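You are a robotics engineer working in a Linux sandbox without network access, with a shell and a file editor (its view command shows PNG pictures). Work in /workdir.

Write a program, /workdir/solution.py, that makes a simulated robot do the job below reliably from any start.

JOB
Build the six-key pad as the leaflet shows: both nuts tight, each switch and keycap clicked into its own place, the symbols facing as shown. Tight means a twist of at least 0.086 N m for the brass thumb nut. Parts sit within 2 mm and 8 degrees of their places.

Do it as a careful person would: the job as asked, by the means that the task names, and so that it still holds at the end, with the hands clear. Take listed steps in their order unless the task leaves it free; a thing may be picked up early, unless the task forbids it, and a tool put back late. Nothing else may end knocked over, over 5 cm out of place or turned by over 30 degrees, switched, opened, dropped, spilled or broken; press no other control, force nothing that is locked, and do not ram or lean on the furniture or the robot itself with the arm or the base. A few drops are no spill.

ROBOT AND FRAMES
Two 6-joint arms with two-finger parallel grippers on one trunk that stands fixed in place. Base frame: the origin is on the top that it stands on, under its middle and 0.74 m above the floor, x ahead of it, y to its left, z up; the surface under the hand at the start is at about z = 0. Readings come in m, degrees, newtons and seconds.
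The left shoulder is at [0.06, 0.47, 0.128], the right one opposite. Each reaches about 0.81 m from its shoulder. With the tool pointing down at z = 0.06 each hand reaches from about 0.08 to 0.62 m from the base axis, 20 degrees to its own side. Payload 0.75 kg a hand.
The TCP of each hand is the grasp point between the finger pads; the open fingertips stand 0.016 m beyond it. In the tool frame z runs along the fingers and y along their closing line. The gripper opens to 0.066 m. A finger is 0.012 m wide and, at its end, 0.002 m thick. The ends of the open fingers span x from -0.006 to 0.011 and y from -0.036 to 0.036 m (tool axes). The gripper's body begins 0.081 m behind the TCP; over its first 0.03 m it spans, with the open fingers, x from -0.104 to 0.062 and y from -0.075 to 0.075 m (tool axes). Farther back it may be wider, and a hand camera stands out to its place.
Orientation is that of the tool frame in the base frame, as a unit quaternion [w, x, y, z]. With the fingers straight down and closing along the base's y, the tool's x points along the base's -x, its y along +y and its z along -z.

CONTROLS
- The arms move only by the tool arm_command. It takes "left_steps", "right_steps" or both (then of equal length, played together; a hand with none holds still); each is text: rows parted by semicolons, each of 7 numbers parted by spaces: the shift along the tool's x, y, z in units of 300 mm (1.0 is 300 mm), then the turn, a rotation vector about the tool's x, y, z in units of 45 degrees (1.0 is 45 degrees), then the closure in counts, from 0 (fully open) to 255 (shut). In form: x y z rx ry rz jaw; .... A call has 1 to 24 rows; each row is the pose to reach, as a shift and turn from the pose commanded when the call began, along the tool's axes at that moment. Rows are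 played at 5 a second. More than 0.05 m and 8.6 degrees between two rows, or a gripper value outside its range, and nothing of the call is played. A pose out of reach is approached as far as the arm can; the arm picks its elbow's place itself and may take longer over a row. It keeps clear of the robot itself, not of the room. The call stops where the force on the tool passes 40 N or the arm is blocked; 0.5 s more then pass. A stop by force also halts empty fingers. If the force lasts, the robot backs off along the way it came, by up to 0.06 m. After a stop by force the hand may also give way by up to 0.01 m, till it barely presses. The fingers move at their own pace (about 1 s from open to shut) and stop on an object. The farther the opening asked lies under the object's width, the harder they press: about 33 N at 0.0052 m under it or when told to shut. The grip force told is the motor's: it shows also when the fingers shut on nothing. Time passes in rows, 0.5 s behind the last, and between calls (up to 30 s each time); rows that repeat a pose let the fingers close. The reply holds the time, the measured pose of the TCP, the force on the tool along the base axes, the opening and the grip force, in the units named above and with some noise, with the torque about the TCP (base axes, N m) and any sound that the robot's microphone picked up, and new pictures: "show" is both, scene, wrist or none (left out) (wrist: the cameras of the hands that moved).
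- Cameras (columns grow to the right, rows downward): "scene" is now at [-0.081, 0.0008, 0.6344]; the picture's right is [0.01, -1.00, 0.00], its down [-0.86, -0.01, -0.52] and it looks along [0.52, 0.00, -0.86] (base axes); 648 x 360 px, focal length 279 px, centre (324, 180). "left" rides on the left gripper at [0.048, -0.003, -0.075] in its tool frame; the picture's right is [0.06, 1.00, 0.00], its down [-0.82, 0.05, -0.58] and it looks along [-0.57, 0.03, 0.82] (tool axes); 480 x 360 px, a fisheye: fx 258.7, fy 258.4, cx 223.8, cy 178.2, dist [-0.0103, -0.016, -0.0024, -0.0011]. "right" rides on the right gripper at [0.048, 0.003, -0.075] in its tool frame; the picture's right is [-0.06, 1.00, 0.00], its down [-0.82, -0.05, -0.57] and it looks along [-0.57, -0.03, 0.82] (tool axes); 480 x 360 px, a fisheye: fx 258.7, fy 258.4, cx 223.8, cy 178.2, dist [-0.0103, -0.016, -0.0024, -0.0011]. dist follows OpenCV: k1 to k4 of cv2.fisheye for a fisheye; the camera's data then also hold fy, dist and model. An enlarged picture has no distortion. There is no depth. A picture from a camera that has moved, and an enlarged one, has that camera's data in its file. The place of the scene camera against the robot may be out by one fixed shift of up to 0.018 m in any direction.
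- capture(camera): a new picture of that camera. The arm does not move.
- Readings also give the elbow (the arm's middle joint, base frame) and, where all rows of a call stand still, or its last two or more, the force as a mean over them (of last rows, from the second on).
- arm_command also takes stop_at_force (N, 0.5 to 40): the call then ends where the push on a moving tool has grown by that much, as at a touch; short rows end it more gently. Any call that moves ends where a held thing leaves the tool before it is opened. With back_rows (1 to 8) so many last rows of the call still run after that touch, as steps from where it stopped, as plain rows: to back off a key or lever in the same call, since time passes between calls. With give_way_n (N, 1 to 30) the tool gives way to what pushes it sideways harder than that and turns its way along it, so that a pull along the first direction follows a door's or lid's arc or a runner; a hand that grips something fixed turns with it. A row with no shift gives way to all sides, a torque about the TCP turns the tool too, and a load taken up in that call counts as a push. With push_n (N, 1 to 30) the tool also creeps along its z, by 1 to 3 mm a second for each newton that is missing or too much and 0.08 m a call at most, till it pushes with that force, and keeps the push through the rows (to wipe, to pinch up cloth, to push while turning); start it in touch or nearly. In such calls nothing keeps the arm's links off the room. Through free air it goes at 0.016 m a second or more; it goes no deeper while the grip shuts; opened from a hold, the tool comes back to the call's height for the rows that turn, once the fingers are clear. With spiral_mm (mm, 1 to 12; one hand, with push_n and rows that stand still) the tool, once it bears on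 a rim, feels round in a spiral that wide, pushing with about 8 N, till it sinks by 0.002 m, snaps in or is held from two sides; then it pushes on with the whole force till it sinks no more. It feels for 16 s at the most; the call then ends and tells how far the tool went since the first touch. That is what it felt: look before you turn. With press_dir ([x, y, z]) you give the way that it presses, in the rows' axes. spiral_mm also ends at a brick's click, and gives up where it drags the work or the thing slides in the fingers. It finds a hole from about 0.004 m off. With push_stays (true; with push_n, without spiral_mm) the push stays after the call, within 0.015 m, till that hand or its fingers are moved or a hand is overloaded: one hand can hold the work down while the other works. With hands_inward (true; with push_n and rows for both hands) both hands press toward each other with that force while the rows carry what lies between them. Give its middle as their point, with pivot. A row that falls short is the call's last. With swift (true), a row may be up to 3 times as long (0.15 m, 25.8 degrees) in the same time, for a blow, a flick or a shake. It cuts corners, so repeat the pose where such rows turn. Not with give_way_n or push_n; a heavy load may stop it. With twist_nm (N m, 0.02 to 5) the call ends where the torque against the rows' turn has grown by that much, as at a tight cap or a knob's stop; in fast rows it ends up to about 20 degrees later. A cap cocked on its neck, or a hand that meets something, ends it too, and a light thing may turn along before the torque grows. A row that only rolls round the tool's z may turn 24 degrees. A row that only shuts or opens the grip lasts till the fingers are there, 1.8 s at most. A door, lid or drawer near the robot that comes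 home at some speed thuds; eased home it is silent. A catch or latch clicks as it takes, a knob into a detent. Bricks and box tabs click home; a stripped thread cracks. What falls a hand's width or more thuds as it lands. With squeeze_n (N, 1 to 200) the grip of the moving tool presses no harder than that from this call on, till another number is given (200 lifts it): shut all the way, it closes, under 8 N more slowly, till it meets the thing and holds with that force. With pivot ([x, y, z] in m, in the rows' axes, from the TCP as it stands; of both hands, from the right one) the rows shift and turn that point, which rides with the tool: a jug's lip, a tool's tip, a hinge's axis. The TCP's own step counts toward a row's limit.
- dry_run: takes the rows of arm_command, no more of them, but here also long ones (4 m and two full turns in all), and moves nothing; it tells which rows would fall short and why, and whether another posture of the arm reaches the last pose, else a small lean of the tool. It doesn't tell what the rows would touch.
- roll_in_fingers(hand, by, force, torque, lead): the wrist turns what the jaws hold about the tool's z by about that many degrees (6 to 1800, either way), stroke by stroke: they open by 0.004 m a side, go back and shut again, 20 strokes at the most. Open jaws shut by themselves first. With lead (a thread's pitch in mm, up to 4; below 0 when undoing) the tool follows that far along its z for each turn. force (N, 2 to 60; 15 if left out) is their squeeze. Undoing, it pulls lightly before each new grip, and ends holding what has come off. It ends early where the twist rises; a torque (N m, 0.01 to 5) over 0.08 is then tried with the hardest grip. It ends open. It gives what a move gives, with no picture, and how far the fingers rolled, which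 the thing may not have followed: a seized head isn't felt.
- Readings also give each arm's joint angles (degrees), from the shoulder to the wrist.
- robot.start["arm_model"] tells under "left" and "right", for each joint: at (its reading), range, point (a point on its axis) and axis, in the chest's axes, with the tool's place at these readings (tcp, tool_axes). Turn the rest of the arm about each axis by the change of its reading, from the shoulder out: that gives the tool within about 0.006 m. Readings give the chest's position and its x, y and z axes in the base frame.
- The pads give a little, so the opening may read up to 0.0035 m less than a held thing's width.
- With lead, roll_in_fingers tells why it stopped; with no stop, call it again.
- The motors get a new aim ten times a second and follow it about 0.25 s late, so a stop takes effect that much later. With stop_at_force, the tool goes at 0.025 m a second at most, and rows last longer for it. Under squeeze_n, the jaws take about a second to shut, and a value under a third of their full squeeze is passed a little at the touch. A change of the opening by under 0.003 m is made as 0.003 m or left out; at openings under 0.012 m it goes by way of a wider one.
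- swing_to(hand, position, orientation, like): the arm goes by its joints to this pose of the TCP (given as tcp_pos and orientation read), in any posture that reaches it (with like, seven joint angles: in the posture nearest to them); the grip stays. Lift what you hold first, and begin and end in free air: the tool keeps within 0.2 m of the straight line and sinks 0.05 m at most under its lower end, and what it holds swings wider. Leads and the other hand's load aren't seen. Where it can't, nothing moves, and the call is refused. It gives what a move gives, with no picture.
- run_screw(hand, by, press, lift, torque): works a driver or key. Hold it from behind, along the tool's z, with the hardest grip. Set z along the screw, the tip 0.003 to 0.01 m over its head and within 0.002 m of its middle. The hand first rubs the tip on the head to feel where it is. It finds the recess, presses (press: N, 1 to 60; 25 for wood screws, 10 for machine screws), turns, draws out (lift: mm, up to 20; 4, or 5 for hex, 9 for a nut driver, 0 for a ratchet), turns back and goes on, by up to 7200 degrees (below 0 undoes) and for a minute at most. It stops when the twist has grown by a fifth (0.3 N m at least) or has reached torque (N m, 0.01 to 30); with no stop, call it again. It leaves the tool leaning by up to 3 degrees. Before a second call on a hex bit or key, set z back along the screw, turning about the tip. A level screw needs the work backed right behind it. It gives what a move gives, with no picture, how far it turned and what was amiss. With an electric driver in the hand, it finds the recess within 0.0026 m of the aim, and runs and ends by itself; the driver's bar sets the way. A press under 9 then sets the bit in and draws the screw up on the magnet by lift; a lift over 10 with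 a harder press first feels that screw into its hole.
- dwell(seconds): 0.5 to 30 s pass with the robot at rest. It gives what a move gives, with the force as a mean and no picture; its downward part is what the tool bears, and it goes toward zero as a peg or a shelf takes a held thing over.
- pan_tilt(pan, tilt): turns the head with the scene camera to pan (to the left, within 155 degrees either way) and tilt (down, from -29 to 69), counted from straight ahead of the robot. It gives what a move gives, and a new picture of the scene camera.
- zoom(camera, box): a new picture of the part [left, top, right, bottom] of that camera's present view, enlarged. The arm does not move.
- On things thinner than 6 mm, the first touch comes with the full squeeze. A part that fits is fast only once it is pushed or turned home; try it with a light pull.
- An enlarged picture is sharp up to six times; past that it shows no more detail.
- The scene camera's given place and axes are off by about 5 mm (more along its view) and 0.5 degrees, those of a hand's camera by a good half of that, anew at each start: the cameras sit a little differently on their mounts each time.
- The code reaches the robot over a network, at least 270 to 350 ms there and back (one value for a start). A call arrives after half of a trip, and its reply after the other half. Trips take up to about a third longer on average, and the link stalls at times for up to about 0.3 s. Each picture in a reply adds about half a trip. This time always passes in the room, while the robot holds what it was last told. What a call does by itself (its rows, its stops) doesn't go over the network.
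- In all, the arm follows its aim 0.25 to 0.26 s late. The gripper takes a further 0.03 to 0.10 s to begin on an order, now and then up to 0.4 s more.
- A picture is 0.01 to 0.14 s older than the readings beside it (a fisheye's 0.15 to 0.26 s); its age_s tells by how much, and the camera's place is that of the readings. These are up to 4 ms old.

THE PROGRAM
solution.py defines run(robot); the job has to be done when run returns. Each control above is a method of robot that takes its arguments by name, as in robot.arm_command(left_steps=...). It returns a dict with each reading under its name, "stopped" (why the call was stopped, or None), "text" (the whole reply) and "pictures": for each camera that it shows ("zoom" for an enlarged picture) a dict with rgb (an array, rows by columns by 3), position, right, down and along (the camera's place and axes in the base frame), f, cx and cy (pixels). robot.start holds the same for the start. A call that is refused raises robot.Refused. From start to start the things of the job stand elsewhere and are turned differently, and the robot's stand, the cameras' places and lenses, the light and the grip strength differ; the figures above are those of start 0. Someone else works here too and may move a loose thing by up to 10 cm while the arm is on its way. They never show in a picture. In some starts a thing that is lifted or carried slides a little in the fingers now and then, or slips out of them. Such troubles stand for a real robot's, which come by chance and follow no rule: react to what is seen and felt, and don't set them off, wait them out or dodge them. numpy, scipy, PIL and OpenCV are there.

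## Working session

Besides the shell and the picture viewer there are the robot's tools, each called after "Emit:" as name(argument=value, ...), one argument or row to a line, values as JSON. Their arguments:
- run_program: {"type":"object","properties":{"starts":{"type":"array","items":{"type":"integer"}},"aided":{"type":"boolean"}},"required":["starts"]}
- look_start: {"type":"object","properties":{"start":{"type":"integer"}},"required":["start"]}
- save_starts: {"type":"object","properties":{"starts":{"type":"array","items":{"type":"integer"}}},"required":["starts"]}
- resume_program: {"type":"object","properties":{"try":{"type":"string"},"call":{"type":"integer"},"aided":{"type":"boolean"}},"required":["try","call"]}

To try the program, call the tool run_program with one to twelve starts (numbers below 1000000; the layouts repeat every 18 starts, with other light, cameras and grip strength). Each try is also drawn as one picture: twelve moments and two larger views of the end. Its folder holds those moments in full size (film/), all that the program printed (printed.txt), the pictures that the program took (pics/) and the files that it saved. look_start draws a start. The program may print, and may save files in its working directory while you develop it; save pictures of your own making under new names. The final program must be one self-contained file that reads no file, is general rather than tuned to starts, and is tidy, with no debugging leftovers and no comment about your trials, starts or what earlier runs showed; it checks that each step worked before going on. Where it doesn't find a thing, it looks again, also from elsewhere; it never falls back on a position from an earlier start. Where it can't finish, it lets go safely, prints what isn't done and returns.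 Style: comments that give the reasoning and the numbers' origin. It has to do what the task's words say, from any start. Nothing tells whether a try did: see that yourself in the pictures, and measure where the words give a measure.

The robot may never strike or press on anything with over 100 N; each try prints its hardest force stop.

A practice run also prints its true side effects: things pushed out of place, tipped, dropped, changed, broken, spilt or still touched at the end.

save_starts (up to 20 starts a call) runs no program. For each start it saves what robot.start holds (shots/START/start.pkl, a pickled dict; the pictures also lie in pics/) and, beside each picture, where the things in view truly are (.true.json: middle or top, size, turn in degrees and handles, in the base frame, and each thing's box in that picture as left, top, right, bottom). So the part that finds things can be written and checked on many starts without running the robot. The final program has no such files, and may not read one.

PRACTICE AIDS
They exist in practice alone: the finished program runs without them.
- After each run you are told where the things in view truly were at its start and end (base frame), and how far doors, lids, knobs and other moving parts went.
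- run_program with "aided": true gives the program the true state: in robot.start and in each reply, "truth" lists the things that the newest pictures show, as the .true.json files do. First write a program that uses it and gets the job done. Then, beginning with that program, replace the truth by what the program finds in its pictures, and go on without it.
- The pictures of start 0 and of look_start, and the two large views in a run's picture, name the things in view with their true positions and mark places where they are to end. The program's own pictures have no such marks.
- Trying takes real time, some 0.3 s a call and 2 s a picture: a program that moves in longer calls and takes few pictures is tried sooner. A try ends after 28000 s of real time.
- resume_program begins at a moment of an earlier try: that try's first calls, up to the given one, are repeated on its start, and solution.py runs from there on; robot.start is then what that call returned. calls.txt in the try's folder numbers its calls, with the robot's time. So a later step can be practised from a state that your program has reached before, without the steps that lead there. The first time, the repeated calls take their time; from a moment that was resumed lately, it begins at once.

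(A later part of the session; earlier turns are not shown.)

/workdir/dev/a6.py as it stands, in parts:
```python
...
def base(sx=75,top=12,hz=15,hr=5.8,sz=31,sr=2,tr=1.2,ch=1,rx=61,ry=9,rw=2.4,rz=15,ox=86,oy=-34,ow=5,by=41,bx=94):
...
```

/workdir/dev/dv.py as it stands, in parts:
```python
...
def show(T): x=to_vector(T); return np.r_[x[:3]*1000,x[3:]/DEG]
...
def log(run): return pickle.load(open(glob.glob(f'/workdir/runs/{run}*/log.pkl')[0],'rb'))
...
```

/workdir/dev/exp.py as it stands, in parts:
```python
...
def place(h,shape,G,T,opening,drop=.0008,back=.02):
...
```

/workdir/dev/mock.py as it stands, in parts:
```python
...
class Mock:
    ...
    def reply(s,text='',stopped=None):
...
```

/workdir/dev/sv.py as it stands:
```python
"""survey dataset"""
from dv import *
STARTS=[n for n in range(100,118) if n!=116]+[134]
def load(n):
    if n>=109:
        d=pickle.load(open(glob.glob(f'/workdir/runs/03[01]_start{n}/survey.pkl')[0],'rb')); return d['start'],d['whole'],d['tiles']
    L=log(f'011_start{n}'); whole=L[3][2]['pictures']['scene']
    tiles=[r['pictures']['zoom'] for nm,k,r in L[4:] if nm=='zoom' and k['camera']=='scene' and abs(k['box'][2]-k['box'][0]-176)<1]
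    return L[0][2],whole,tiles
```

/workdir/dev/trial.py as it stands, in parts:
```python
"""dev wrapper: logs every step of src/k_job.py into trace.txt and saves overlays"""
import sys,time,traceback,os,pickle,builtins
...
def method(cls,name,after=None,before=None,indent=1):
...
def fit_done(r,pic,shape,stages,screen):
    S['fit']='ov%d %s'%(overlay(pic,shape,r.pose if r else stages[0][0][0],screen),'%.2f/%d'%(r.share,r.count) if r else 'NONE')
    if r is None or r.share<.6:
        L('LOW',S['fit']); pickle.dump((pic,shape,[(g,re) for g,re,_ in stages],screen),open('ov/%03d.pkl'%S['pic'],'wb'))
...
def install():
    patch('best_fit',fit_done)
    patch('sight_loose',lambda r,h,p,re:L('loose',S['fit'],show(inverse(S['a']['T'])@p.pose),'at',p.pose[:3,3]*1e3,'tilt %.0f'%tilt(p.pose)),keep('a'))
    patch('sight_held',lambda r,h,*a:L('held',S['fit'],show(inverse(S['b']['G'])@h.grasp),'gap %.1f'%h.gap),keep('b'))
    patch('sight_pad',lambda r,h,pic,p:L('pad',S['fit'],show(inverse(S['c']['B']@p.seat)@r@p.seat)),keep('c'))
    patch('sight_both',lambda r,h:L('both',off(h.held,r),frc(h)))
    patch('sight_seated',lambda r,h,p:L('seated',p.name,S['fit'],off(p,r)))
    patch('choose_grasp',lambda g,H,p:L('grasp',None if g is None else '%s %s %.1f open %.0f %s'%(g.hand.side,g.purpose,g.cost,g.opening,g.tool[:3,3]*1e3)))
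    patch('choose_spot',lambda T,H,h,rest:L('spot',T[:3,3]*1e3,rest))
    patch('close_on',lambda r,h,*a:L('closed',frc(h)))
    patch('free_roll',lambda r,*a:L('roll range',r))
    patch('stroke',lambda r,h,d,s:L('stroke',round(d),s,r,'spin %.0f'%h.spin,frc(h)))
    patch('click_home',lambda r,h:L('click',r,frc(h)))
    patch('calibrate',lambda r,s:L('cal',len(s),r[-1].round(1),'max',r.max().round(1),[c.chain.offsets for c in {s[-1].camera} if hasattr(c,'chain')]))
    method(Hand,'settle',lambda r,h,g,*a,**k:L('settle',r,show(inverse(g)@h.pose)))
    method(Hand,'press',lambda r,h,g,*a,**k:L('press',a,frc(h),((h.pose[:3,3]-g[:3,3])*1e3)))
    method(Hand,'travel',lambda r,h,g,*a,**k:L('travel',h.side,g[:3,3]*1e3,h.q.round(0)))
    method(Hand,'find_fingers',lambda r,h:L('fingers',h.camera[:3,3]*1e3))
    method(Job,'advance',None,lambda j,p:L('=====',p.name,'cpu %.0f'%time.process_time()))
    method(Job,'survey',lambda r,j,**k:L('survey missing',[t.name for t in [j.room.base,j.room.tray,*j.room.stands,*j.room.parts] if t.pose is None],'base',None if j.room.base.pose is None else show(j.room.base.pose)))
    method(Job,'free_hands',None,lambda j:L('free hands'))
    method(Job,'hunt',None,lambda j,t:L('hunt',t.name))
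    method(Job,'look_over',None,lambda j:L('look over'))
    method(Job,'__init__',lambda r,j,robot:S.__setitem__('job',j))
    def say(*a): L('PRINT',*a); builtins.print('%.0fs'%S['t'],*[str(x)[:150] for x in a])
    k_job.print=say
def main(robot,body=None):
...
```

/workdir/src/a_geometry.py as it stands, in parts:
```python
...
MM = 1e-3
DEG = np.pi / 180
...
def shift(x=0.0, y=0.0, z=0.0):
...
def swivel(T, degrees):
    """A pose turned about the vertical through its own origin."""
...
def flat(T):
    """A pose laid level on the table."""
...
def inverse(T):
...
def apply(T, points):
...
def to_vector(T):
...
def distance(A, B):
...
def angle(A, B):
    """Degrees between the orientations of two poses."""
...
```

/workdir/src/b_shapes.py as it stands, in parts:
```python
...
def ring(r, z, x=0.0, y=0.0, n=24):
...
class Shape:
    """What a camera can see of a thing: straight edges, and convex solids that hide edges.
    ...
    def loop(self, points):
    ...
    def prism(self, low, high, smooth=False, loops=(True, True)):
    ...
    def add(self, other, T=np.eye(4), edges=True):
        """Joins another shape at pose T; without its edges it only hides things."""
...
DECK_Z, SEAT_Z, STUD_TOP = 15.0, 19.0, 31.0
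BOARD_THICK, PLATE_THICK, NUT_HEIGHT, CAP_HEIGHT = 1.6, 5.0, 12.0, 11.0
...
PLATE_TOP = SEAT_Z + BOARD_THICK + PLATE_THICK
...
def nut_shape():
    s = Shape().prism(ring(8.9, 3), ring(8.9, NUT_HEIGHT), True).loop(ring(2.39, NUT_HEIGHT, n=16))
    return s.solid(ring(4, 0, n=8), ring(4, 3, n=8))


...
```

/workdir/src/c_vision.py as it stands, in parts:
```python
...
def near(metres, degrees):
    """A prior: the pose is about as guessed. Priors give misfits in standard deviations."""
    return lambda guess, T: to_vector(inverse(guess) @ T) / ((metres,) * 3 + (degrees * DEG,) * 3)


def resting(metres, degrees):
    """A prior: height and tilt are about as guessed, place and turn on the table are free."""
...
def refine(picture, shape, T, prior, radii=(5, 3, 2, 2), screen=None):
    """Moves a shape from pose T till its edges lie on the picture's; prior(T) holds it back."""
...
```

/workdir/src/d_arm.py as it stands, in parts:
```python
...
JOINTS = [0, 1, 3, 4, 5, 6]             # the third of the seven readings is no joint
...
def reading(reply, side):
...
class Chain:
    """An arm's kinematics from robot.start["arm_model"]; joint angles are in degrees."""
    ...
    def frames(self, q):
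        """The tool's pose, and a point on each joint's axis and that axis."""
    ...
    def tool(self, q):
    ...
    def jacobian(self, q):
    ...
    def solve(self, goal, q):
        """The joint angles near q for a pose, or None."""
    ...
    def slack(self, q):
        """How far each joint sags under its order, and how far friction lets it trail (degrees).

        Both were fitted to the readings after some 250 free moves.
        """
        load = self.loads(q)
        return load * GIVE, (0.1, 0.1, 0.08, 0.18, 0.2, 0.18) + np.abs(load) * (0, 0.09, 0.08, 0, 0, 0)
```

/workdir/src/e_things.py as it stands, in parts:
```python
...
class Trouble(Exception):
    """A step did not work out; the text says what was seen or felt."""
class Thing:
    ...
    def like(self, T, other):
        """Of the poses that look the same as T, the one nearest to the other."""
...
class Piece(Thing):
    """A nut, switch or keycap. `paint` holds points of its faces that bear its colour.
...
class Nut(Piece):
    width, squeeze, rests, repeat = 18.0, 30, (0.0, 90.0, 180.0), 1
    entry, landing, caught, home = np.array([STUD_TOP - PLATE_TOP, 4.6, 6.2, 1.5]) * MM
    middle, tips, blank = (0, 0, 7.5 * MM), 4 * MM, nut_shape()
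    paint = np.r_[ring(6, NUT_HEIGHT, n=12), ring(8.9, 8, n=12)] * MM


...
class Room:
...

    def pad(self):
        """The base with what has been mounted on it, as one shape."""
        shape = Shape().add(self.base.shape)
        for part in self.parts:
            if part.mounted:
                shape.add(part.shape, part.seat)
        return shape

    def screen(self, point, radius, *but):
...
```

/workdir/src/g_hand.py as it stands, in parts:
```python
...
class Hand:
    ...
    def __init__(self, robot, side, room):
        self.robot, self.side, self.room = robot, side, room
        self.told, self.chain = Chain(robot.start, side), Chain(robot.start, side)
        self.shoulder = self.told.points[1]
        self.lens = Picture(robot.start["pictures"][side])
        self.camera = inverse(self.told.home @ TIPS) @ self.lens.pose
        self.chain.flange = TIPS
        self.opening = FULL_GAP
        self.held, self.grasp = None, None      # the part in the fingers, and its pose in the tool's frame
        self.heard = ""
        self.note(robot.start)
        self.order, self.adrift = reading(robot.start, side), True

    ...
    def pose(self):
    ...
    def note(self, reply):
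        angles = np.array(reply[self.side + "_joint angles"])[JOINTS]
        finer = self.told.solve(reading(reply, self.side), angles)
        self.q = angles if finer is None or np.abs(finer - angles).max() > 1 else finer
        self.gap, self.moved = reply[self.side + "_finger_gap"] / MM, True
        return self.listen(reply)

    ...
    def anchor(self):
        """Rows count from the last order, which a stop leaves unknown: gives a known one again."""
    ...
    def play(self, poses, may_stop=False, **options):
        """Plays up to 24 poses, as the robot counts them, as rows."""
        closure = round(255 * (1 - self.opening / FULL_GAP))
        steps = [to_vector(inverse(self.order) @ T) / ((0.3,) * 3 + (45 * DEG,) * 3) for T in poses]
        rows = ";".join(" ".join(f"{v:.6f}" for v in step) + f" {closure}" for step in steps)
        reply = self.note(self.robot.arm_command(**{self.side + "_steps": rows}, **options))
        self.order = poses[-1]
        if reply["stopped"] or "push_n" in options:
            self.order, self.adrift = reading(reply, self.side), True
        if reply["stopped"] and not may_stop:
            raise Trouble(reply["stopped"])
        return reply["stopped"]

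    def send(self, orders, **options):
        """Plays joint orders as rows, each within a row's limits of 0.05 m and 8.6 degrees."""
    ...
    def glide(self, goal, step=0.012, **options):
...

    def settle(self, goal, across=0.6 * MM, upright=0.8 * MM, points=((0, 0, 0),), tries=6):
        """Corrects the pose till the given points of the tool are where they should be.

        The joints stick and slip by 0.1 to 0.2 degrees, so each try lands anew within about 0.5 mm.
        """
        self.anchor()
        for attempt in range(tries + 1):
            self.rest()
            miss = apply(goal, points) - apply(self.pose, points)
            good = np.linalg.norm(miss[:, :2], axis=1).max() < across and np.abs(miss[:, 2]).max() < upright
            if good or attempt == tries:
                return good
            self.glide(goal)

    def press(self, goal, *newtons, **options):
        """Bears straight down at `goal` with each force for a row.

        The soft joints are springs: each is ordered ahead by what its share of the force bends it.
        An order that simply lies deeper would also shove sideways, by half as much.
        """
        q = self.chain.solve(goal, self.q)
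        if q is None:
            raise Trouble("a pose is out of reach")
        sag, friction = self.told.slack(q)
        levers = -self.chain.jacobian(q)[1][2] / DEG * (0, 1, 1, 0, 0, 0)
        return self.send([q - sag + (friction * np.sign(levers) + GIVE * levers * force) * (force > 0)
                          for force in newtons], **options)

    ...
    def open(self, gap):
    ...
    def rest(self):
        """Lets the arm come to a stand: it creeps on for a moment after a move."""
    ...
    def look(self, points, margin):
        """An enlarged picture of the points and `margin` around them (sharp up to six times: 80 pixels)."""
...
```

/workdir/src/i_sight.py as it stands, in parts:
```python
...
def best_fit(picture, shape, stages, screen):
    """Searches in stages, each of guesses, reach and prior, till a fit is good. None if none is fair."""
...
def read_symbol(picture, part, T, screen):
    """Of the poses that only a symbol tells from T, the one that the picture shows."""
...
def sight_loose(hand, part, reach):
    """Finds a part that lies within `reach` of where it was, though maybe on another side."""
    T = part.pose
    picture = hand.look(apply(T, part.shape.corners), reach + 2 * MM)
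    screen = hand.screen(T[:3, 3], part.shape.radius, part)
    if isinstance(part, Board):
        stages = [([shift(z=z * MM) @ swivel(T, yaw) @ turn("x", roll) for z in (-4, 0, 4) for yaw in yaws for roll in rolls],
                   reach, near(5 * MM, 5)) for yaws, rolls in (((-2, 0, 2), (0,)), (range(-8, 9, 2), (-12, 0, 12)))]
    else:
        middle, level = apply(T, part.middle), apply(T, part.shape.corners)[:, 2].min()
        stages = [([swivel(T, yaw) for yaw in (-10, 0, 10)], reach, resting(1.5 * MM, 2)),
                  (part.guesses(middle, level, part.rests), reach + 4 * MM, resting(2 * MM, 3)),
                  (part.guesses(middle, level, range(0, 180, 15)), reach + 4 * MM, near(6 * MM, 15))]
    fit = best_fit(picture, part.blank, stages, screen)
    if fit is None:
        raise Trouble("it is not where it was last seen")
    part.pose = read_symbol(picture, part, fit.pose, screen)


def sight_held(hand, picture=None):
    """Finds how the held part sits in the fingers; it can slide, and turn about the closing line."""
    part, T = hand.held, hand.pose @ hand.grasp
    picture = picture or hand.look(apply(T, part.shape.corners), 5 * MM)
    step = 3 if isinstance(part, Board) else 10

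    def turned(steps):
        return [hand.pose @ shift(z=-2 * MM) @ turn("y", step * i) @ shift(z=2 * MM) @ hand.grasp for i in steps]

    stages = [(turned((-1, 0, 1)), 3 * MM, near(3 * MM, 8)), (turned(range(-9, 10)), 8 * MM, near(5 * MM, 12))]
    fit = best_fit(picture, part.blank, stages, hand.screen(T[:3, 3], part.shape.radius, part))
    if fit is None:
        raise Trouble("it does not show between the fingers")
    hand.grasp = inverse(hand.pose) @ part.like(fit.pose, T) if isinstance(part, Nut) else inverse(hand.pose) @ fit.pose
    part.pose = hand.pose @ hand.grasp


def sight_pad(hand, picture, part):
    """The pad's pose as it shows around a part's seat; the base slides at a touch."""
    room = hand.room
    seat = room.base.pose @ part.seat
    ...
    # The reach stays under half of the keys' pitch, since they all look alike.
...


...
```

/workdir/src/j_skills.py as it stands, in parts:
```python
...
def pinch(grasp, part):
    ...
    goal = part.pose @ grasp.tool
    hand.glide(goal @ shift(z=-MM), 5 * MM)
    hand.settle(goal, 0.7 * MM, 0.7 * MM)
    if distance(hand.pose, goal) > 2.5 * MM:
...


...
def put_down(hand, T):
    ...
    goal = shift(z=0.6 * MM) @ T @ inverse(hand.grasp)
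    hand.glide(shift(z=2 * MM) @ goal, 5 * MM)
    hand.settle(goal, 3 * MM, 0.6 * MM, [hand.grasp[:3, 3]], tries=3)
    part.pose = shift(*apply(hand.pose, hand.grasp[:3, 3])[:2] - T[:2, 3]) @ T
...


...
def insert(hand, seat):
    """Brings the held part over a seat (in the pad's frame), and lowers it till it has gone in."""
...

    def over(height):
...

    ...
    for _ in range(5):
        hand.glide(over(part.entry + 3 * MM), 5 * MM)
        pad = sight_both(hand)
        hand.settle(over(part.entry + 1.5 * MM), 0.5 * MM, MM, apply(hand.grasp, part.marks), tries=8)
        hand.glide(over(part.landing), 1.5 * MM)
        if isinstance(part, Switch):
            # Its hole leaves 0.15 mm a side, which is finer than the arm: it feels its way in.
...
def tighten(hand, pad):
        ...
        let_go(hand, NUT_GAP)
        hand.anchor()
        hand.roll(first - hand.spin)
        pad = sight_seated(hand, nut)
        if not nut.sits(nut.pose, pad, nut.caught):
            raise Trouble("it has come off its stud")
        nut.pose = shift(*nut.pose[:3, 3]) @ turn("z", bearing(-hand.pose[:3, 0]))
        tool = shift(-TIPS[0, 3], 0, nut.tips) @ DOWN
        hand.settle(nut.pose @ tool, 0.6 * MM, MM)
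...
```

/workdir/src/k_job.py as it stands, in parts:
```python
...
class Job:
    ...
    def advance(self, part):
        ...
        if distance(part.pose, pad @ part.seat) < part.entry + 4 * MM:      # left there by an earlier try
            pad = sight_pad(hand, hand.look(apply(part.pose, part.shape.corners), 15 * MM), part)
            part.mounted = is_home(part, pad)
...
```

```bash
cd /workdir; cat > dev/e1a.py <<'E'
from dv import *
from k_job import *
from sv import load
for n in (105,107):
    D=pickle.load(open(f'/workdir/runs/033_start{n}/D.pkl','rb')); c=Chain(load(n)[0],'left'); c.flange=TIPS
    for k in (0,1):
        g=[d for d in D if d[0][0]==k][0][1]; print(n,k,g,c.slack(g))
        for name in('all','vert'):
            for m in (1,5):
                X=[d for d in D if d[0]==(k,name,m)]
                e=np.array([(d[4][:3,3]-c.tool(g)[:3,3])*1e3 for d in X]); dq=np.array([d[3]-g for d in X])
                print(' ',name,m,'mean',e.mean(0),'sd',e.std(0),'| dq',dq.mean(0),dq.std(0))
        if n==105:
          for name in('up','down'):
            X=[d for d in D if d[0][:2]==(k,name)]
            print(np.array([d[3]-g for d in X]).T)
E
cd dev; python e1a.py
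```

```text
105 0 [58.95 13.63 95.82  0.01 70.61  8.9 ] (array([ 0.  ,  0.84,  0.43, -0.  , -0.  , -0.  ]), array([0.1 , 0.66, 0.37, 0.18, 0.2 , 0.18]))
  all 1 mean [ 0.73  0.76 -0.79] sd [0.73 0.39 0.6 ] | dq [-0.12  0.14 -0.05 -0.04  0.11 -0.11] [0.09 0.13 0.15 0.07 0.16 0.12]
  all 5 mean [ 0.47  0.25 -0.99] sd [0.39 0.44 0.53] | dq [-0.06  0.18 -0.07 -0.02  0.06 -0.14] [0.05 0.17 0.17 0.09 0.11 0.07]
  vert 1 mean [ 0.01  0.25 -2.36] sd [0.43 0.6  0.89] | dq [-0.02  0.14  0.27  0.01 -0.37 -0.15] [0.04 0.13 0.19 0.08 0.13 0.09]
  vert 5 mean [-0.11  0.16 -0.62] sd [0.18 0.5  0.35] | dq [ 0.01  0.13 -0.07 -0.01  0.12 -0.1 ] [0.06 0.1  0.12 0.07 0.07 0.09]
[[-0.13 -0.06 -0.02  0.02  0.1   0.21  0.31  0.42  0.5   0.46  0.45  0.46  0.48  0.51  0.54  0.73  0.8   0.79  0.85  0.9 ]
 [-0.14 -0.15 -0.14 -0.15 -0.06 -0.11 -0.06  0.07  0.11  0.19  0.19  0.17  0.25  0.35  0.43  0.43  0.34  0.44  0.68  0.65]
 [-0.54 -0.38 -0.1  -0.03 -0.09  0.08  0.13  0.17  0.15  0.12  0.17  0.29  0.26  0.34  0.28  0.39  0.61  0.58  0.57  0.63]
 [ 0.03  0.03  0.13  0.13  0.1   0.1   0.07  0.14  0.05  0.62  0.62  0.62  0.59  0.6   0.57  0.57  0.57  0.64  0.69  0.69]
 [ 0.11 -0.04  0.02 -0.05  0.09 -0.03  0.02  0.37  0.41  0.54  0.48  0.39  0.5   0.74  0.87  0.76  0.62  0.66  1.09  1.06]
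 [-0.2  -0.13 -0.12 -0.08  0.01  0.12  0.13  0.67  0.8   0.61  0.6   0.61  0.64  0.61  0.81  0.84  0.81  0.78  0.82  0.87]]
[[ 0.94  0.9   0.9   0.83  0.85  0.82  0.87  0.72  0.72  0.58  0.5   0.53  0.41  0.4   0.37  0.38  0.18  0.19  0.12  0.15 -0.01 -0.02 -0.08 -0.16 -0.15 -0.13 -0.22 -0.2  -0.37 -0.47]
 [ 0.7   0.69  0.7   0.71  0.71  0.69  0.75  0.65  0.66  0.71  0.67  0.64  0.61  0.66  0.54  0.49  0.5   0.44  0.47  0.34  0.36  0.29  0.24  0.22  0.17  0.13  0.12  0.08 -0.02 -0.03]
 [ 0.59  0.61  0.62  0.59  0.57  0.6   0.5   0.66  0.6   0.43  0.47  0.44  0.43  0.29  0.3   0.3   0.28  0.19  0.1   0.18  0.09  0.12 -0.09 -0.13 -0.14 -0.17 -0.24 -0.28 -0.27 -0.35]
 [ 0.59  0.76  0.76  0.76  0.65  0.65  0.55  0.58  0.57  0.57  0.5   0.5   0.43  0.43  0.46  0.42  0.42  0.35  0.04 -0.03 -0.03  0.   -0.13  0.07 -0.   -0.41 -0.3  -0.37 -0.34 -0.4 ]
 [ 1.12  1.13  1.11  1.13  0.8   0.79  0.9   0.68  0.73  0.85  0.76  0.41  0.36  0.45  0.4   0.18  0.21  0.25  0.09  0.05  0.12 -0.    0.07  0.01 -0.03 -0.12 -0.11 -0.12 -0.19 -0.19]
 [ 0.94  0.85  0.85  0.77  0.73  0.7   0.78  0.62  0.62  0.59  0.54  0.56  0.58  0.56  0.52  0.55  0.34  0.37  0.2   0.25  0.1   0.08  0.07 -0.09 -0.05 -0.05 -0.02  0.02 -0.68 -0.75]]
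105 1 [55.71 52.86 28.7   0.01 98.49  5.66] (array([ 0.  ,  1.26,  0.45, -0.  , -0.  , -0.  ]), array([0.1 , 0.94, 0.39, 0.18, 0.2 , 0.18]))
  all 1 mean [ 1.43  1.59 -0.57] sd [0.75 0.86 0.71] | dq [-0.17 -0.37  0.82 -0.1  -0.46 -0.02] [0.12 0.5  0.91 0.06 0.63 0.12]
  all 5 mean [ 0.93  0.26 -2.15] sd [0.54 0.56 1.14] | dq [-0.06  0.12  0.19 -0.08 -0.26 -0.07] [0.03 0.38 0.71 0.12 0.48 0.09]
  vert 1 mean [-0.07  1.09 -1.14] sd [0.12 0.23 0.3 ] | dq [-0.08 -0.46  1.1   0.08 -0.56  0.02] [0.01 0.36 0.67 0.05 0.47 0.  ]
  vert 5 mean [ 0.47  0.48 -0.91] sd [0.25 0.43 0.91] | dq [-0.05  0.07  0.05 -0.05 -0.02  0.04] [0.04 0.25 0.58 0.06 0.35 0.04]
[[-0.08 -0.09  0.04  0.08  0.11  0.13  0.25  0.27  0.29  0.32  0.42  0.57  0.56  0.59  0.6   0.62  0.7   0.72  0.73  0.87]
 [-0.15 -0.37 -0.29 -0.37 -0.47 -0.37 -0.49 -0.29 -0.31 -0.58 -0.38 -0.29 -0.08 -0.2  -0.01  0.04  0.08  0.13  0.13  0.08]
 [ 1.69  1.62  2.02  2.22  0.53  0.42  2.14  1.85  1.91  2.41  1.36  1.77  0.97  1.47  1.64  1.66  1.67  1.46  1.53  2.41]
 [-0.16 -0.12 -0.2  -0.1   0.28  0.28  0.28  0.34  0.34  0.54  0.4   0.46  0.58  0.58  0.54  0.66  0.73  0.91  0.91  0.83]
 [-0.9  -0.78 -0.95 -1.12  0.18  0.18 -0.75 -0.56 -0.6  -0.95  0.12 -0.28  0.51  0.13 -0.08  0.04  0.1   0.55  0.49 -0.04]
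 [-0.16 -0.01  0.11  0.17  0.1   0.12  0.23  0.26  0.28  0.33  0.42  0.43  0.44  0.46  0.51  0.5   0.59  0.53  0.55  0.66]]
[[ 0.87  0.85  0.85  0.83  0.82  0.78  0.73  0.7   0.72  0.64  0.55  0.45  0.4   0.3   0.3   0.28  0.28  0.13  0.07  0.03  0.03 -0.01 -0.03 -0.11 -0.11 -0.27 -0.28 -0.29 -0.4  -0.38]
 [-0.    0.26  0.28  0.32  0.28  0.19  0.41  0.21  0.29  0.25  0.32  0.25  0.34  0.63  0.4   0.35  0.38  0.3   0.21 -0.13 -0.01 -0.21 -0.04 -0.08  0.1  -0.05  0.12 -0.21 -0.27 -0.23]
 [ 2.58  1.03  0.97  1.52  1.55  1.29  0.63  0.7   0.52  0.8  -0.02  0.75  0.26  0.05  0.39  0.59  0.45  1.12  1.14  1.35  1.03  1.01 -0.9  -1.56 -0.5  -0.19  0.23  0.59 -0.32 -0.52]
 [ 0.83  0.91  0.91  0.91  0.91  0.89  0.51  0.55  0.49  0.49  0.46  0.46  0.46  0.4   0.4   0.08  0.08  0.12  0.22  0.08  0.08 -0.04 -0.1  -0.07 -0.1  -0.09 -0.33 -0.29 -0.27 -0.59]
 [-0.13  0.84  0.89  0.3   0.3   0.39  0.68  0.63  0.65  0.41  0.9   0.19  0.6   0.42  0.31  0.09  0.19 -0.56 -0.55 -0.87 -0.66 -0.64  0.33  0.62 -0.21 -0.37 -0.69 -0.87 -0.32 -0.24]
 [ 0.66  0.67  0.67  0.64  0.63  0.59  0.6   0.47  0.48  0.5   0.31  0.3   0.26  0.15  0.15  0.13  0.13  0.1   0.05 -0.01 -0.01 -0.07 -0.1  -0.02 -0.02 -0.19 -0.23 -0.13 -0.34 -0.27]]
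107 0 [58.95 13.65 95.78  0.01 70.61  8.9 ] (array([ 0.  ,  0.84,  0.43, -0.  , -0.  , -0.  ]), array([0.1 , 0.66, 0.37, 0.18, 0.2 , 0.18]))
  all 1 mean [ 0.16  0.17 -0.15] sd [0.65 0.95 0.15] | dq [ 0.01  0.05 -0.04 -0.09  0.07 -0.03] [0.15 0.17 0.24 0.17 0.19 0.2 ]
  all 5 mean [-0.23 -0.34 -0.85] sd [0.71 0.5  0.42] | dq [ 0.07  0.13 -0.01 -0.03 -0.05 -0.05] [0.09 0.08 0.16 0.12 0.2  0.13]
  vert 1 mean [-0.29  0.28  0.41] sd [0.3  0.5  1.02] | dq [ 0.04 -0.15  0.13 -0.06 -0.06 -0.15] [0.01 0.16 0.12 0.03 0.12 0.06]
  vert 5 mean [-0.11 -0.44 -0.15] sd [0.19 0.33 0.27] | dq [ 0.05  0.11 -0.13  0.    0.09 -0.01] [0.02 0.11 0.12 0.03 0.08 0.02]
107 1 [55.71 53.   28.44  0.01 98.6   5.66] (array([ 0.  ,  1.26,  0.45, -0.  , -0.  , -0.  ]), array([0.1 , 0.94, 0.39, 0.18, 0.2 , 0.18]))
  all 1 mean [ 1.43  0.61 -1.01] sd [0.56 0.88 0.77] | dq [-0.15 -0.19  0.56 -0.01 -0.5  -0.06] [0.1  0.35 0.6  0.12 0.33 0.1 ]
  all 5 mean [ 0.6  -0.47 -1.74] sd [0.45 0.91 1.44] | dq [ 0.04  0.28 -0.21 -0.17 -0.08  0.01] [0.07 0.49 1.09 0.1  0.63 0.1 ]
  vert 1 mean [-0.11  0.69 -1.  ] sd [0.39 0.25 0.34] | dq [-0.01 -0.59  1.32 -0.06 -0.79 -0.07] [0.02 0.41 0.77 0.04 0.48 0.02]
  vert 5 mean [ 0.1   0.69 -1.  ] sd [0.3  0.19 0.62] | dq [-0.03 -0.3   0.76 -0.04 -0.42 -0.09] [0.02 0.25 0.51 0.08 0.34 0.02]
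```

```bash
cd /workdir; head -c 1500 runs/033_start105/calls.txt; ls runs/033_start105 runs/011_start100; cat > dev/e1b.py <<'E'
from dv import *
from k_job import *
L=pickle.load(open('/workdir/runs/011_start100/log.pkl','rb'))
print(type(L),len(L)); 
x=L[0] if isinstance(L,list) else L
print(x.keys() if isinstance(x,dict) else [type(y) for y in x])
E
cd dev; python e1b.py; cat sv.py
```

```text
1 1.0 s swing_to
2 4.7 s arm_command
3 5.7 s swing_to
4 9.2 s arm_command
5 12.9 s arm_command
6 14.5 s arm_command
7 15.9 s dwell
8 17.5 s arm_command
9 18.8 s dwell
10 20.5 s arm_command
11 21.8 s dwell
12 23.5 s arm_command
13 24.9 s dwell
14 26.5 s arm_command
15 27.9 s dwell
16 29.6 s arm_command
17 30.9 s dwell
18 33.4 s arm_command
19 34.8 s dwell
20 37.2 s arm_command
21 38.6 s dwell
22 41.1 s arm_command
23 42.5 s dwell
24 44.9 s arm_command
25 46.3 s dwell
26 48.7 s arm_command
27 50.1 s dwell
28 52.5 s arm_command
29 53.9 s dwell
30 55.5 s arm_command
31 56.9 s dwell
32 58.6 s arm_command
33 59.9 s dwell
34 61.6 s arm_command
35 62.9 s dwell
36 64.6 s arm_command
37 65.9 s dwell
38 67.6 s arm_command
39 68.9 s dwell
40 70.6 s arm_command
41 71.9 s dwell
42 74.5 s arm_command
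43 75.8 s dwell
44 78.3 s arm_command
45 79.6 s dwell
46 82.1 s arm_command
47 83.4 s dwell
48 86.0 s arm_command
49 87.4 s dwell
50 89.9 s arm_command
51 91.3 s dwell
52 93.7 s arm_command
53 95.0 s dwell
54 96.7 s arm_command
55 98.1 s dwell
56 99.1 s arm_command
57 100.5 s dwell
58 101.6 s arm_command
59 103.0 s dwell
60 104.0 s arm_command
61 105.4 s dwell
62 106.4 s arm_command
63 107.8 s dwell
64 108.8 s arm_command
65 110.2 s dwell
66 111.3 s arm_command
67 112.6 s dwell
68 113.6 s arm_command
69 115.0 s dwell
70 116.0 s arm_command
71 117.3 s dwell
72 118.4 s arm_command
73 119.8 s dwell
74 120.8 s arm_command
75 122.1 s dwell
76 123.2 s arm_command
77 124.6 s dwell
78 125.6 s arm_commaruns/011_start100:
calls.txt
film
film.png
log.pkl
pics
printed.txt
solution.py

runs/033_start105:
D.pkl
calls.txt
film
film.png
pics
printed.txt
solution.py
trace.txt
truth_end.pkl
<class 'list'> 143
[<class 'str'>, <class 'dict'>, <class 'dict'>]
"""survey dataset"""
from dv import *
STARTS=[n for n in range(100,118) if n!=116]+[134]
def load(n):
    if n>=109:
        d=pickle.load(open(glob.glob(f'/workdir/runs/03[01]_start{n}/survey.pkl')[0],'rb')); return d['start'],d['whole'],d['tiles']
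    L=log(f'011_start{n}'); whole=L[3][2]['pictures']['scene']
    tiles=[r['pictures']['zoom'] for nm,k,r in L[4:] if nm=='zoom' and k['camera']=='scene' and abs(k['box'][2]-k['box'][0]-176)<1]
    return L[0][2],whole,tiles
```

```bash
cd /workdir; cat > dev/e1b.py <<'E'
from dv import *
from k_job import *
np.set_printoptions(precision=3)
for n in (100,101,103):
  L=pickle.load(open(f'/workdir/runs/011_start{n}/log.pkl','rb')); st=L[0][2]
  for side in('left','right'):
    c=Chain(st,side); R=[r for _,_,r in L if side+'_tcp_pos' in r]
    Q=np.array([np.array(r[side+'_joint angles'])[JOINTS] for r in R]); 
    E=np.array([np.r_[(reading(r,side)[:3,3]-c.tool(q)[:3,3])*1e3,to_vector(reading(r,side)@inverse(c.tool(q)))[3:]/DEG] for r,q in zip(R,Q)])
    same=np.abs(np.diff(Q,axis=0)).max(1)<.25
    P=np.array([r[side+'_tcp_pos'] for r in R])*1e3
    print(n,side,len(R),same.sum(),'dq',np.diff(Q,axis=0)[same].std(0)/1.414,'dp',np.diff(P,axis=0)[same].std(0)/1.414,'dE',np.diff(E,axis=0)[same].std(0)[3:]/1.414,'\n    E',E.mean(0),E.std(0))
print(st['arm_model']['left'])
E
cd dev; python e1b.py
```

```text
100 left 66 44 dq [0.03  0.038 0.038 0.028 0.021 0.028] dp [0.11  0.101 0.088] dE [0.025 0.049 0.036] 
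    E [-0.123  0.226 -0.017 -0.001  0.004  0.007] [0.223 0.182 0.233 0.045 0.064 0.057]
100 right 66 51 dq [0.017 0.03  0.033 0.034 0.026 0.014] dp [0.164 0.097 0.125] dE [0.026 0.038 0.028] 
    E [-0.101  0.091 -0.102  0.004  0.004 -0.029] [0.177 0.177 0.253 0.039 0.056 0.046]
101 left 72 51 dq [0.026 0.042 0.049 0.047 0.041 0.035] dp [0.141 0.164 0.147] dE [0.025 0.036 0.031] 
    E [-0.018 -0.092 -0.051 -0.004 -0.011 -0.022] [0.185 0.194 0.217 0.039 0.055 0.056]
101 right 72 53 dq [0.027 0.03  0.047 0.038 0.025 0.024] dp [0.127 0.156 0.084] dE [0.032 0.041 0.03 ] 
    E [-0.128 -0.147 -0.014 -0.004  0.005  0.024] [0.202 0.134 0.283 0.044 0.059 0.053]
103 left 72 48 dq [0.028 0.038 0.047 0.037 0.035 0.034] dp [0.253 0.148 0.085] dE [0.026 0.053 0.032] 
    E [-0.199 -0.13   0.174 -0.006 -0.004 -0.004] [0.19  0.171 0.269 0.042 0.063 0.053]
103 right 72 54 dq [0.019 0.038 0.049 0.03  0.032 0.03 ] dp [0.141 0.129 0.092] dE [0.025 0.043 0.032] 
    E [-0.198 -0.116  0.29  -0.003 -0.005  0.016] [0.197 0.182 0.223 0.038 0.059 0.057]
{'at': [40.92, 8.07, 0.0, 82.45, 0.02, 90.4, 40.6], 'range': [[-175.0, 175.0], [-104.0, 70.0], [0.0, 0.0], [2.0, 178.0], [-175.0, 175.0], [-105.0, 126.0], [-175.0, 175.0]], 'point': [[0.06, 0.47, -0.048], [0.06, 0.47, 0.0], [0.06, 0.47, 0.0], [0.1364, 0.4038, 0.2887], [0.2875, 0.2728, 0.2869], [0.3631, 0.2073, 0.286], [0.3618, 0.2084, 0.1812]], 'axis': [[0.0, 0.0, -1.0], [0.655, 0.7557, 0.0], [0.0, 0.0, 0.0], [0.655, 0.7557, 0.0], [-0.7556, 0.6549, 0.0091], [0.655, 0.7557, -0.0004], [0.0125, -0.0103, 0.9999]], 'slides': [False, False, False, False, False, False, False], 'tcp': [0.3606, 0.2094, 0.0863], 'tool_axes': [[-0.9999, 0.0047, 0.0117], [0.0048, 0.9999, 0.0102], [-0.0117, 0.0103, -0.9999]]}
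```

```bash
cd /workdir; cp -r src dev/src_032; python - <<'E'
def sub(f,a,b,n=1):
    s=open('src/'+f).read(); assert s.count(a)>=1,(f,a); 
    assert n==0 or s.count(a)==n,(f,a,s.count(a)); open('src/'+f,'w').write(s.replace(a,b))
sub('b_shapes.py','''    s = Shape().prism(ring(8.9, 3), ring(8.9, NUT_HEIGHT), True).loop(ring(2.39, NUT_HEIGHT, n=16))''','''    s = Shape().prism(ring(9, 3), ring(9, NUT_HEIGHT), True).loop(ring(2.42, NUT_HEIGHT, n=16))''')
sub('c_vision.py','''    """A prior: the pose is about as guessed. Priors give misfits in standard deviations."""
    return lambda guess, T: to_vector(inverse(guess) @ T) / ((metres,) * 3 + (degrees * DEG,) * 3)''','''    """A prior: the pose is about as guessed, on all axes or on each. Priors give standard deviations."""
    return lambda guess, T: to_vector(inverse(guess) @ T) / np.r_[np.ones(3) * metres, np.ones(3) * degrees * DEG]''')
sub('d_arm.py','''np.abs(load) * (0, 0.09, 0.08, 0, 0, 0)''','''np.abs(load) * (0, 0.075, 0.075, 0, 0, 0)''')
sub('e_things.py','''np.array([STUD_TOP - PLATE_TOP, 4.6, 6.2, 1.5]) * MM''','''np.array([STUD_TOP - PLATE_TOP, 3.8, 5.0, 0.8]) * MM''')
sub('e_things.py','ring(8.9, 8, n=12)','ring(9, 8, n=12)')
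sub('e_things.py','''    def pad(self):
        """The base with what has been mounted on it, as one shape."""
        shape = Shape().add(self.base.shape)
        for part in self.parts:
            if part.mounted:
                shape.add(part.shape, part.seat)
        return shape
''','''    def pad(self, base=True, keys=True):
        """The base with what has been mounted on it, as one shape.

        The plate has 0.7 mm of play on the studs, so a close look uses the base's edges or those of
        the plate's top and the keys. The layers between would give rows of like-looking edges.
        """
        shape = Shape()
        for part in self.parts:
            if part.mounted:
                shape.add(part.shape, part.seat, edges=keys and not isinstance(part, Nut))
        shape.edges = shape.edges[shape.edges[:, [2, 5]].min(1) > (PLATE_TOP - 0.1) * MM]
        return shape.add(self.base.shape, edges=base)
''')
sub('g_hand.py','''        angles = np.array(reply[self.side + "_joint angles"])[JOINTS]
        finer = self.told.solve(reading(reply, self.side), angles)
        self.q = angles if finer is None or np.abs(finer - angles).max() > 1 else finer
''','''        # The joints read to 0.04 degrees and the TCP to 0.1 mm, so the latter refines the former.
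        angles = np.array(reply[self.side + "_joint angles"])[JOINTS]
        T, J = self.told.jacobian(angles)
        miss = reply[self.side + "_tcp_pos"] - T[:3, 3]
        self.q = angles + J[:3].T @ np.linalg.solve(J[:3] @ J[:3].T + (0.1 * MM / 0.04) ** 2 * np.eye(3), miss)
''')
sub('g_hand.py','''        self.heard = ""
        self.note''','''        self.heard, self.leads = "", None
        self.note''')
sub('g_hand.py','''        self.order = poses[-1]
''','''        self.order, self.leads = poses[-1], None
''')
a=open('src/g_hand.py').read(); i=a.index('    def settle('); j=a.index('    def press(')
a=a[:i]+'''    def creep(self, goal, points, rows=1):
        """A move of a few millimetres that brings the given points of the tool to their places.

        The wrist's two bending joints only move in jerks of about 1 mm, so they are left stuck. Each
        other joint is ordered ahead by the lead that it last needed to go that way.
        """
        T, origins, axes = self.chain.frames(self.q)
        at, joints = apply(T, points), np.arange(6)
        J = np.stack([np.cross(axis, at - origin).ravel() for origin, axis in zip(origins, axes)], 1) * DEG
        step = np.linalg.lstsq(J * (1, 1, 1, 0, 0, 1), (apply(goal, points) - at).ravel(), rcond=None)[0]
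        moving, way = np.abs(step * J).max(0) > 0.08 * MM, (step > 0).astype(int)
        (sag, friction), aim, leads = self.told.slack(self.q), self.told.solve(self.order, self.q), self.leads
        if aim is None:
            raise Trouble("the arm is at the end of its reach")
        if leads is None:
            leads = np.array([np.minimum(aim - self.q, -sag - 0.7 * friction), np.maximum(aim - self.q, 0.7 * friction - sag)])
        orders = [np.where(moving, self.q + step * min(row / rows, 1) + leads[way, joints], aim) for row in range(1, rows + 3)]
        self.send(orders)
        # A joint that is held up by something is not to push ever harder.
        leads[way[moving], moving] = np.clip(orders[-1] - self.q, -sag - 2.5 * friction, 2.5 * friction - sag)[moving]
        self.leads, self.moved = leads, False

    def settle(self, goal, across, upright, points=Piece.marks, tries=8):
        """Corrects the pose till the given points of the tool are within these distances of their places."""
        self.anchor()
        if distance(self.pose, goal) > 5 * MM or angle(self.pose, goal) > 1.2:
            self.glide(shift(z=MM) @ goal, 3 * MM)
        self.rest()
        for _ in range(tries):
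            miss = apply(goal, points) - apply(self.pose, points)
            if np.linalg.norm(miss[:, :2], axis=1).max() < across and abs(miss[:, 2].mean()) < upright:
                return
            self.creep(goal, points)

'''+a[j:]
open('src/g_hand.py','w').write(a)

sub('i_sight.py','''    part.pose = read_symbol(picture, part, fit.pose, screen)


def sight_held(hand, picture=None):''','''    part.pose = part.like(read_symbol(picture, part, fit.pose, screen), T)


def sight_held(hand):''')
sub('i_sight.py','picture = picture or hand.look(apply(T, part.shape.corners), 5 * MM)','picture = hand.look(apply(T, part.shape.corners), 6 * MM)')
a=open('src/i_sight.py').read(); i=a.index('def sight_pad(')
a=a[:i]+'''def sight_pad(hand, part):
    """The pad's pose as it shows around a part's seat; the base slides at a touch."""
    room, plated = hand.room, hand.room.parts[1].mounted
    seat = room.base.pose @ part.seat
    picture = hand.look(apply(seat, part.shape.corners), 35 * MM)
    screen = hand.screen(seat[:3, 3], part.shape.radius + 0.04, room.base, *(p for p in room.parts if p.mounted))
    # The reach stays under half of the keys' pitch, since they all look alike.
    stages = [([swivel(seat, yaw) @ inverse(part.seat) for yaw in yaws], reach, resting(MM, 0.3))
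              for yaws, reach in (((0,), 3 * MM), (range(-15, 16, 3), 9 * MM))]
    fit = best_fit(picture, room.pad(base=not plated), stages, screen)
    if fit is None:
        raise Trouble("the pad is not where it was last seen")
    if plated and isinstance(part, Nut):        # its stud belongs to the base
        play = near(np.array([0.6, 0.6, 0.05]) * MM, (0.03, 0.03, 0.4))
        fit = refine(picture, room.pad(keys=False), fit.pose, partial(play, fit.pose), (6, 4, 3, 2), screen)
    room.base.pose = flat(fit.pose)
    return fit.pose


def sight_both(hand):
    """Finds the held part and the pad from one place, so that the camera's errors cancel."""
    sight_held(hand)
    return sight_pad(hand, hand.held)


def sight_seated(hand, part):
    """Finds a part on or just over its seat, and returns the pad's pose as seen from the same place."""
    part.mounted, part.pose = False, hand.room.base.pose @ part.seat
    pad = sight_pad(hand, part)
    guesses = [shift(z=z) @ pad @ part.seat for z in np.linspace(0, part.entry, 3)]
    picture = hand.look(apply(guesses[1], part.shape.corners), 8 * MM)
    screen = hand.screen(part.pose[:3, 3], part.shape.radius, part)
    fit = best_fit(picture, part.blank, [(guesses[:1], 2 * MM, near(2 * MM, 3)), (guesses, 5 * MM, near(4 * MM, 8))], screen)
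    if fit is None:
        raise Trouble("it does not show at its seat")
    part.pose = read_symbol(picture, part, fit.pose, screen)
    return pad
'''
open('src/i_sight.py','w').write(a)
sub('k_job.py','sight_pad(hand, hand.look(apply(part.pose, part.shape.corners), 15 * MM), part)','sight_pad(hand, part)')
sub('j_skills.py','''    hand.glide(goal @ shift(z=-MM), 5 * MM)
    hand.settle(goal, 0.7 * MM, 0.7 * MM)''','''    hand.glide(goal @ shift(z=-2 * MM), 5 * MM)
    hand.settle(goal, 0.6 * MM, 0.5 * MM)''')
sub('j_skills.py','''    hand.glide(shift(z=2 * MM) @ goal, 5 * MM)
    hand.settle(goal, 3 * MM, 0.6 * MM, [hand.grasp[:3, 3]], tries=3)''','''    hand.glide(shift(z=2.5 * MM) @ goal, 5 * MM)
    hand.settle(goal, 3 * MM, 0.6 * MM, apply(hand.grasp, Piece.marks), tries=3)''')
sub('j_skills.py','''        hand.glide(over(part.entry + 3 * MM), 5 * MM)
        pad = sight_both(hand)
        hand.settle(over(part.entry + 1.5 * MM), 0.5 * MM, MM, apply(hand.grasp, part.marks), tries=8)
        hand.glide(over(part.landing), 1.5 * MM)
''','''        hand.anchor()
        hand.glide(over(part.entry + 4 * MM), 4 * MM)
        pad = sight_both(hand)
        marks = apply(hand.grasp, part.marks)
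        hand.settle(over(part.entry + 1.2 * MM), 0.35 * MM, 0.6 * MM, marks, tries=12)
        hand.creep(over(part.landing), marks, rows=4)
''')
s=open('dev/trial.py').read()
s=s.replace("lambda r,h,pic,p:L('pad'","lambda r,h,p:L('pad'")
s=s.replace("    method(Hand,'press'","    method(Hand,'creep',lambda r,h,g,pts,**k:L('creep',(apply(h.pose,pts)-apply(g,pts)).mean(0)*1e3,'yaw %.2f'%show(inverse(g)@h.pose)[5],(h.leads+h.told.slack(h.q)[0])[:,[0,1,2,5]].T.ravel()))\n    method(Hand,'press'")
s=s.replace("L('settle',r,show(inverse(g)@h.pose))","L('settle',show(inverse(g)@h.pose))")
s=s.replace("if r is None or r.share<.6:","if r is None or r.share<.68:")
open('dev/trial.py','w').write(s)
E
cat > solution.py <<'E'
import sys; sys.path.insert(0,'/workdir/dev')
import trial
def run(robot): trial.main(robot)
E
cd dev; time OMP_NUM_THREADS=1 python mock.py 107; grep -n "creep\|settle" /tmp/mock107/trace.txt | head -30
```

```text
left 4 right 8 done 107 sim 1514 s, real 53 s, cpu 53 s, calls 1023
46:[  54   98.5]     creep [-0.55  0.47 -0.53] yaw -0.06 [-0.07  0.1  -0.4   0.57 -0.34  0.33 -0.18  0.13]
48:[  55  100.0]     creep [-0.01  0.01 -0.03] yaw -0.04 [-0.07  0.1  -0.4   0.57 -0.34  0.33 -0.18  0.13]
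49:[  55  100.0]   settle [ 0.02 -0.01  0.03  0.16  0.15 -0.04]
64:[  68  114.6]     creep [-0.22  0.46 -0.66] yaw -0.02 [-0.07  0.1  -0.54  0.77 -0.38  0.38 -0.13  0.13]
66:[  69  116.1]     creep [-0.01  0.01 -0.04] yaw -0.01 [-0.07  0.1  -0.54  0.77 -0.39  0.38 -0.13  0.13]
67:[  69  116.1]   settle [ 0.01 -0.   -0.    0.16  0.19 -0.01]
69:[  70  118.1]   creep [ 0.03 -0.08  0.07] yaw -0.04 [-0.07  0.1  -0.53  0.77 -0.39  0.37 -0.13  0.13]
91:[  89  143.8]     creep [-0.56 -0.47 -0.43] yaw 0.07 [-0.07  0.1  -0.35  0.5  -0.32  0.31 -0.13  0.13]
93:[  90  145.2]     creep [-0.02 -0.01 -0.02] yaw 0.04 [-0.07  0.1  -0.35  0.5  -0.32  0.31 -0.13  0.13]
94:[  90  145.2]   settle [ 0.01  0.01  0.02 -0.26  0.15  0.04]
109:[ 103  159.9]     creep [-0.24 -0.42 -0.38] yaw 0.00 [-0.07  0.1  -0.45  0.65 -0.33  0.35 -0.13  0.18]
111:[ 104  161.4]     creep [-0.06 -0.11 -0.1 ] yaw 0.00 [-0.07  0.1  -0.45  0.65 -0.36  0.35 -0.13  0.18]
112:[ 104  161.4]   settle [ 0.1   0.07  0.1  -0.14  0.3   0.  ]
114:[ 105  163.4]   creep [0.04 0.06 0.1 ] yaw 0.00 [-0.07  0.1  -0.44  0.65 -0.35  0.34 -0.13  0.18]
134:[ 123  182.6]     creep [-0.06 -0.74 -0.46] yaw -0.08 [-0.07  0.1  -0.4   0.58 -0.33  0.32 -0.13  0.13]
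136:[ 124  184.1]     creep [ 0.   -0.01 -0.02] yaw -0.11 [-0.07  0.1  -0.4   0.58 -0.33  0.32 -0.13  0.13]
137:[ 124  184.1]   settle [ 0.01 -0.    0.02  0.01  0.26 -0.11]
154:[ 138  202.6]     creep [-0.26 -0.55 -0.6 ] yaw 0.03 [-0.1   0.07 -0.51  0.73 -0.37  0.36 -0.18  0.13]
156:[ 139  204.1]     creep [-0.   -0.01 -0.02] yaw 0.03 [-0.1   0.07 -0.51  0.73 -0.37  0.36 -0.18  0.13]
157:[ 139  204.1]   settle [ 0.01 -0.01  0.03 -0.15 -0.23  0.03]
159:[ 140  206.1]   creep [-0.   -0.   -0.01] yaw 0.03 [-0.1   0.07 -0.51  0.73 -0.37  0.36 -0.18  0.13]
179:[ 156  227.5]     creep [-0.35 -0.1   1.4 ] yaw 0.01 [-0.1   0.07 -0.51  0.73 -0.37  0.25 -0.18  0.13]
181:[ 157  229.0]     creep [ 0. -0. -0.] yaw 0.04 [-0.1   0.07 -0.51  0.73 -0.37  0.25 -0.18  0.13]
182:[ 157  229.0]   settle [ 0.    0.    0.   -0.1  -0.32  0.04]
197:[ 169  255.5]   settle [-0.05 -0.05  0.   -0.1  -0.32 -0.  ]
212:[ 181  282.0]   settle [-0.11 -0.1   0.   -0.1  -0.32 -0.  ]
227:[ 193  308.5]   settle [-0.16 -0.15  0.   -0.1  -0.32 -0.  ]
242:[ 205  335.0]   settle [-0.2  -0.18  0.   -0.1  -0.32 -0.  ]
257:[ 217  361.5]   settle [-0.23 -0.21  0.   -0.1  -0.32 -0.  ]
272:[ 229  388.0]   settle [-0.26 -0.24  0.   -0.1  -0.32 -0.  ]
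real	0m53.242s
user	0m52.907s
sys	0m0.176s
```

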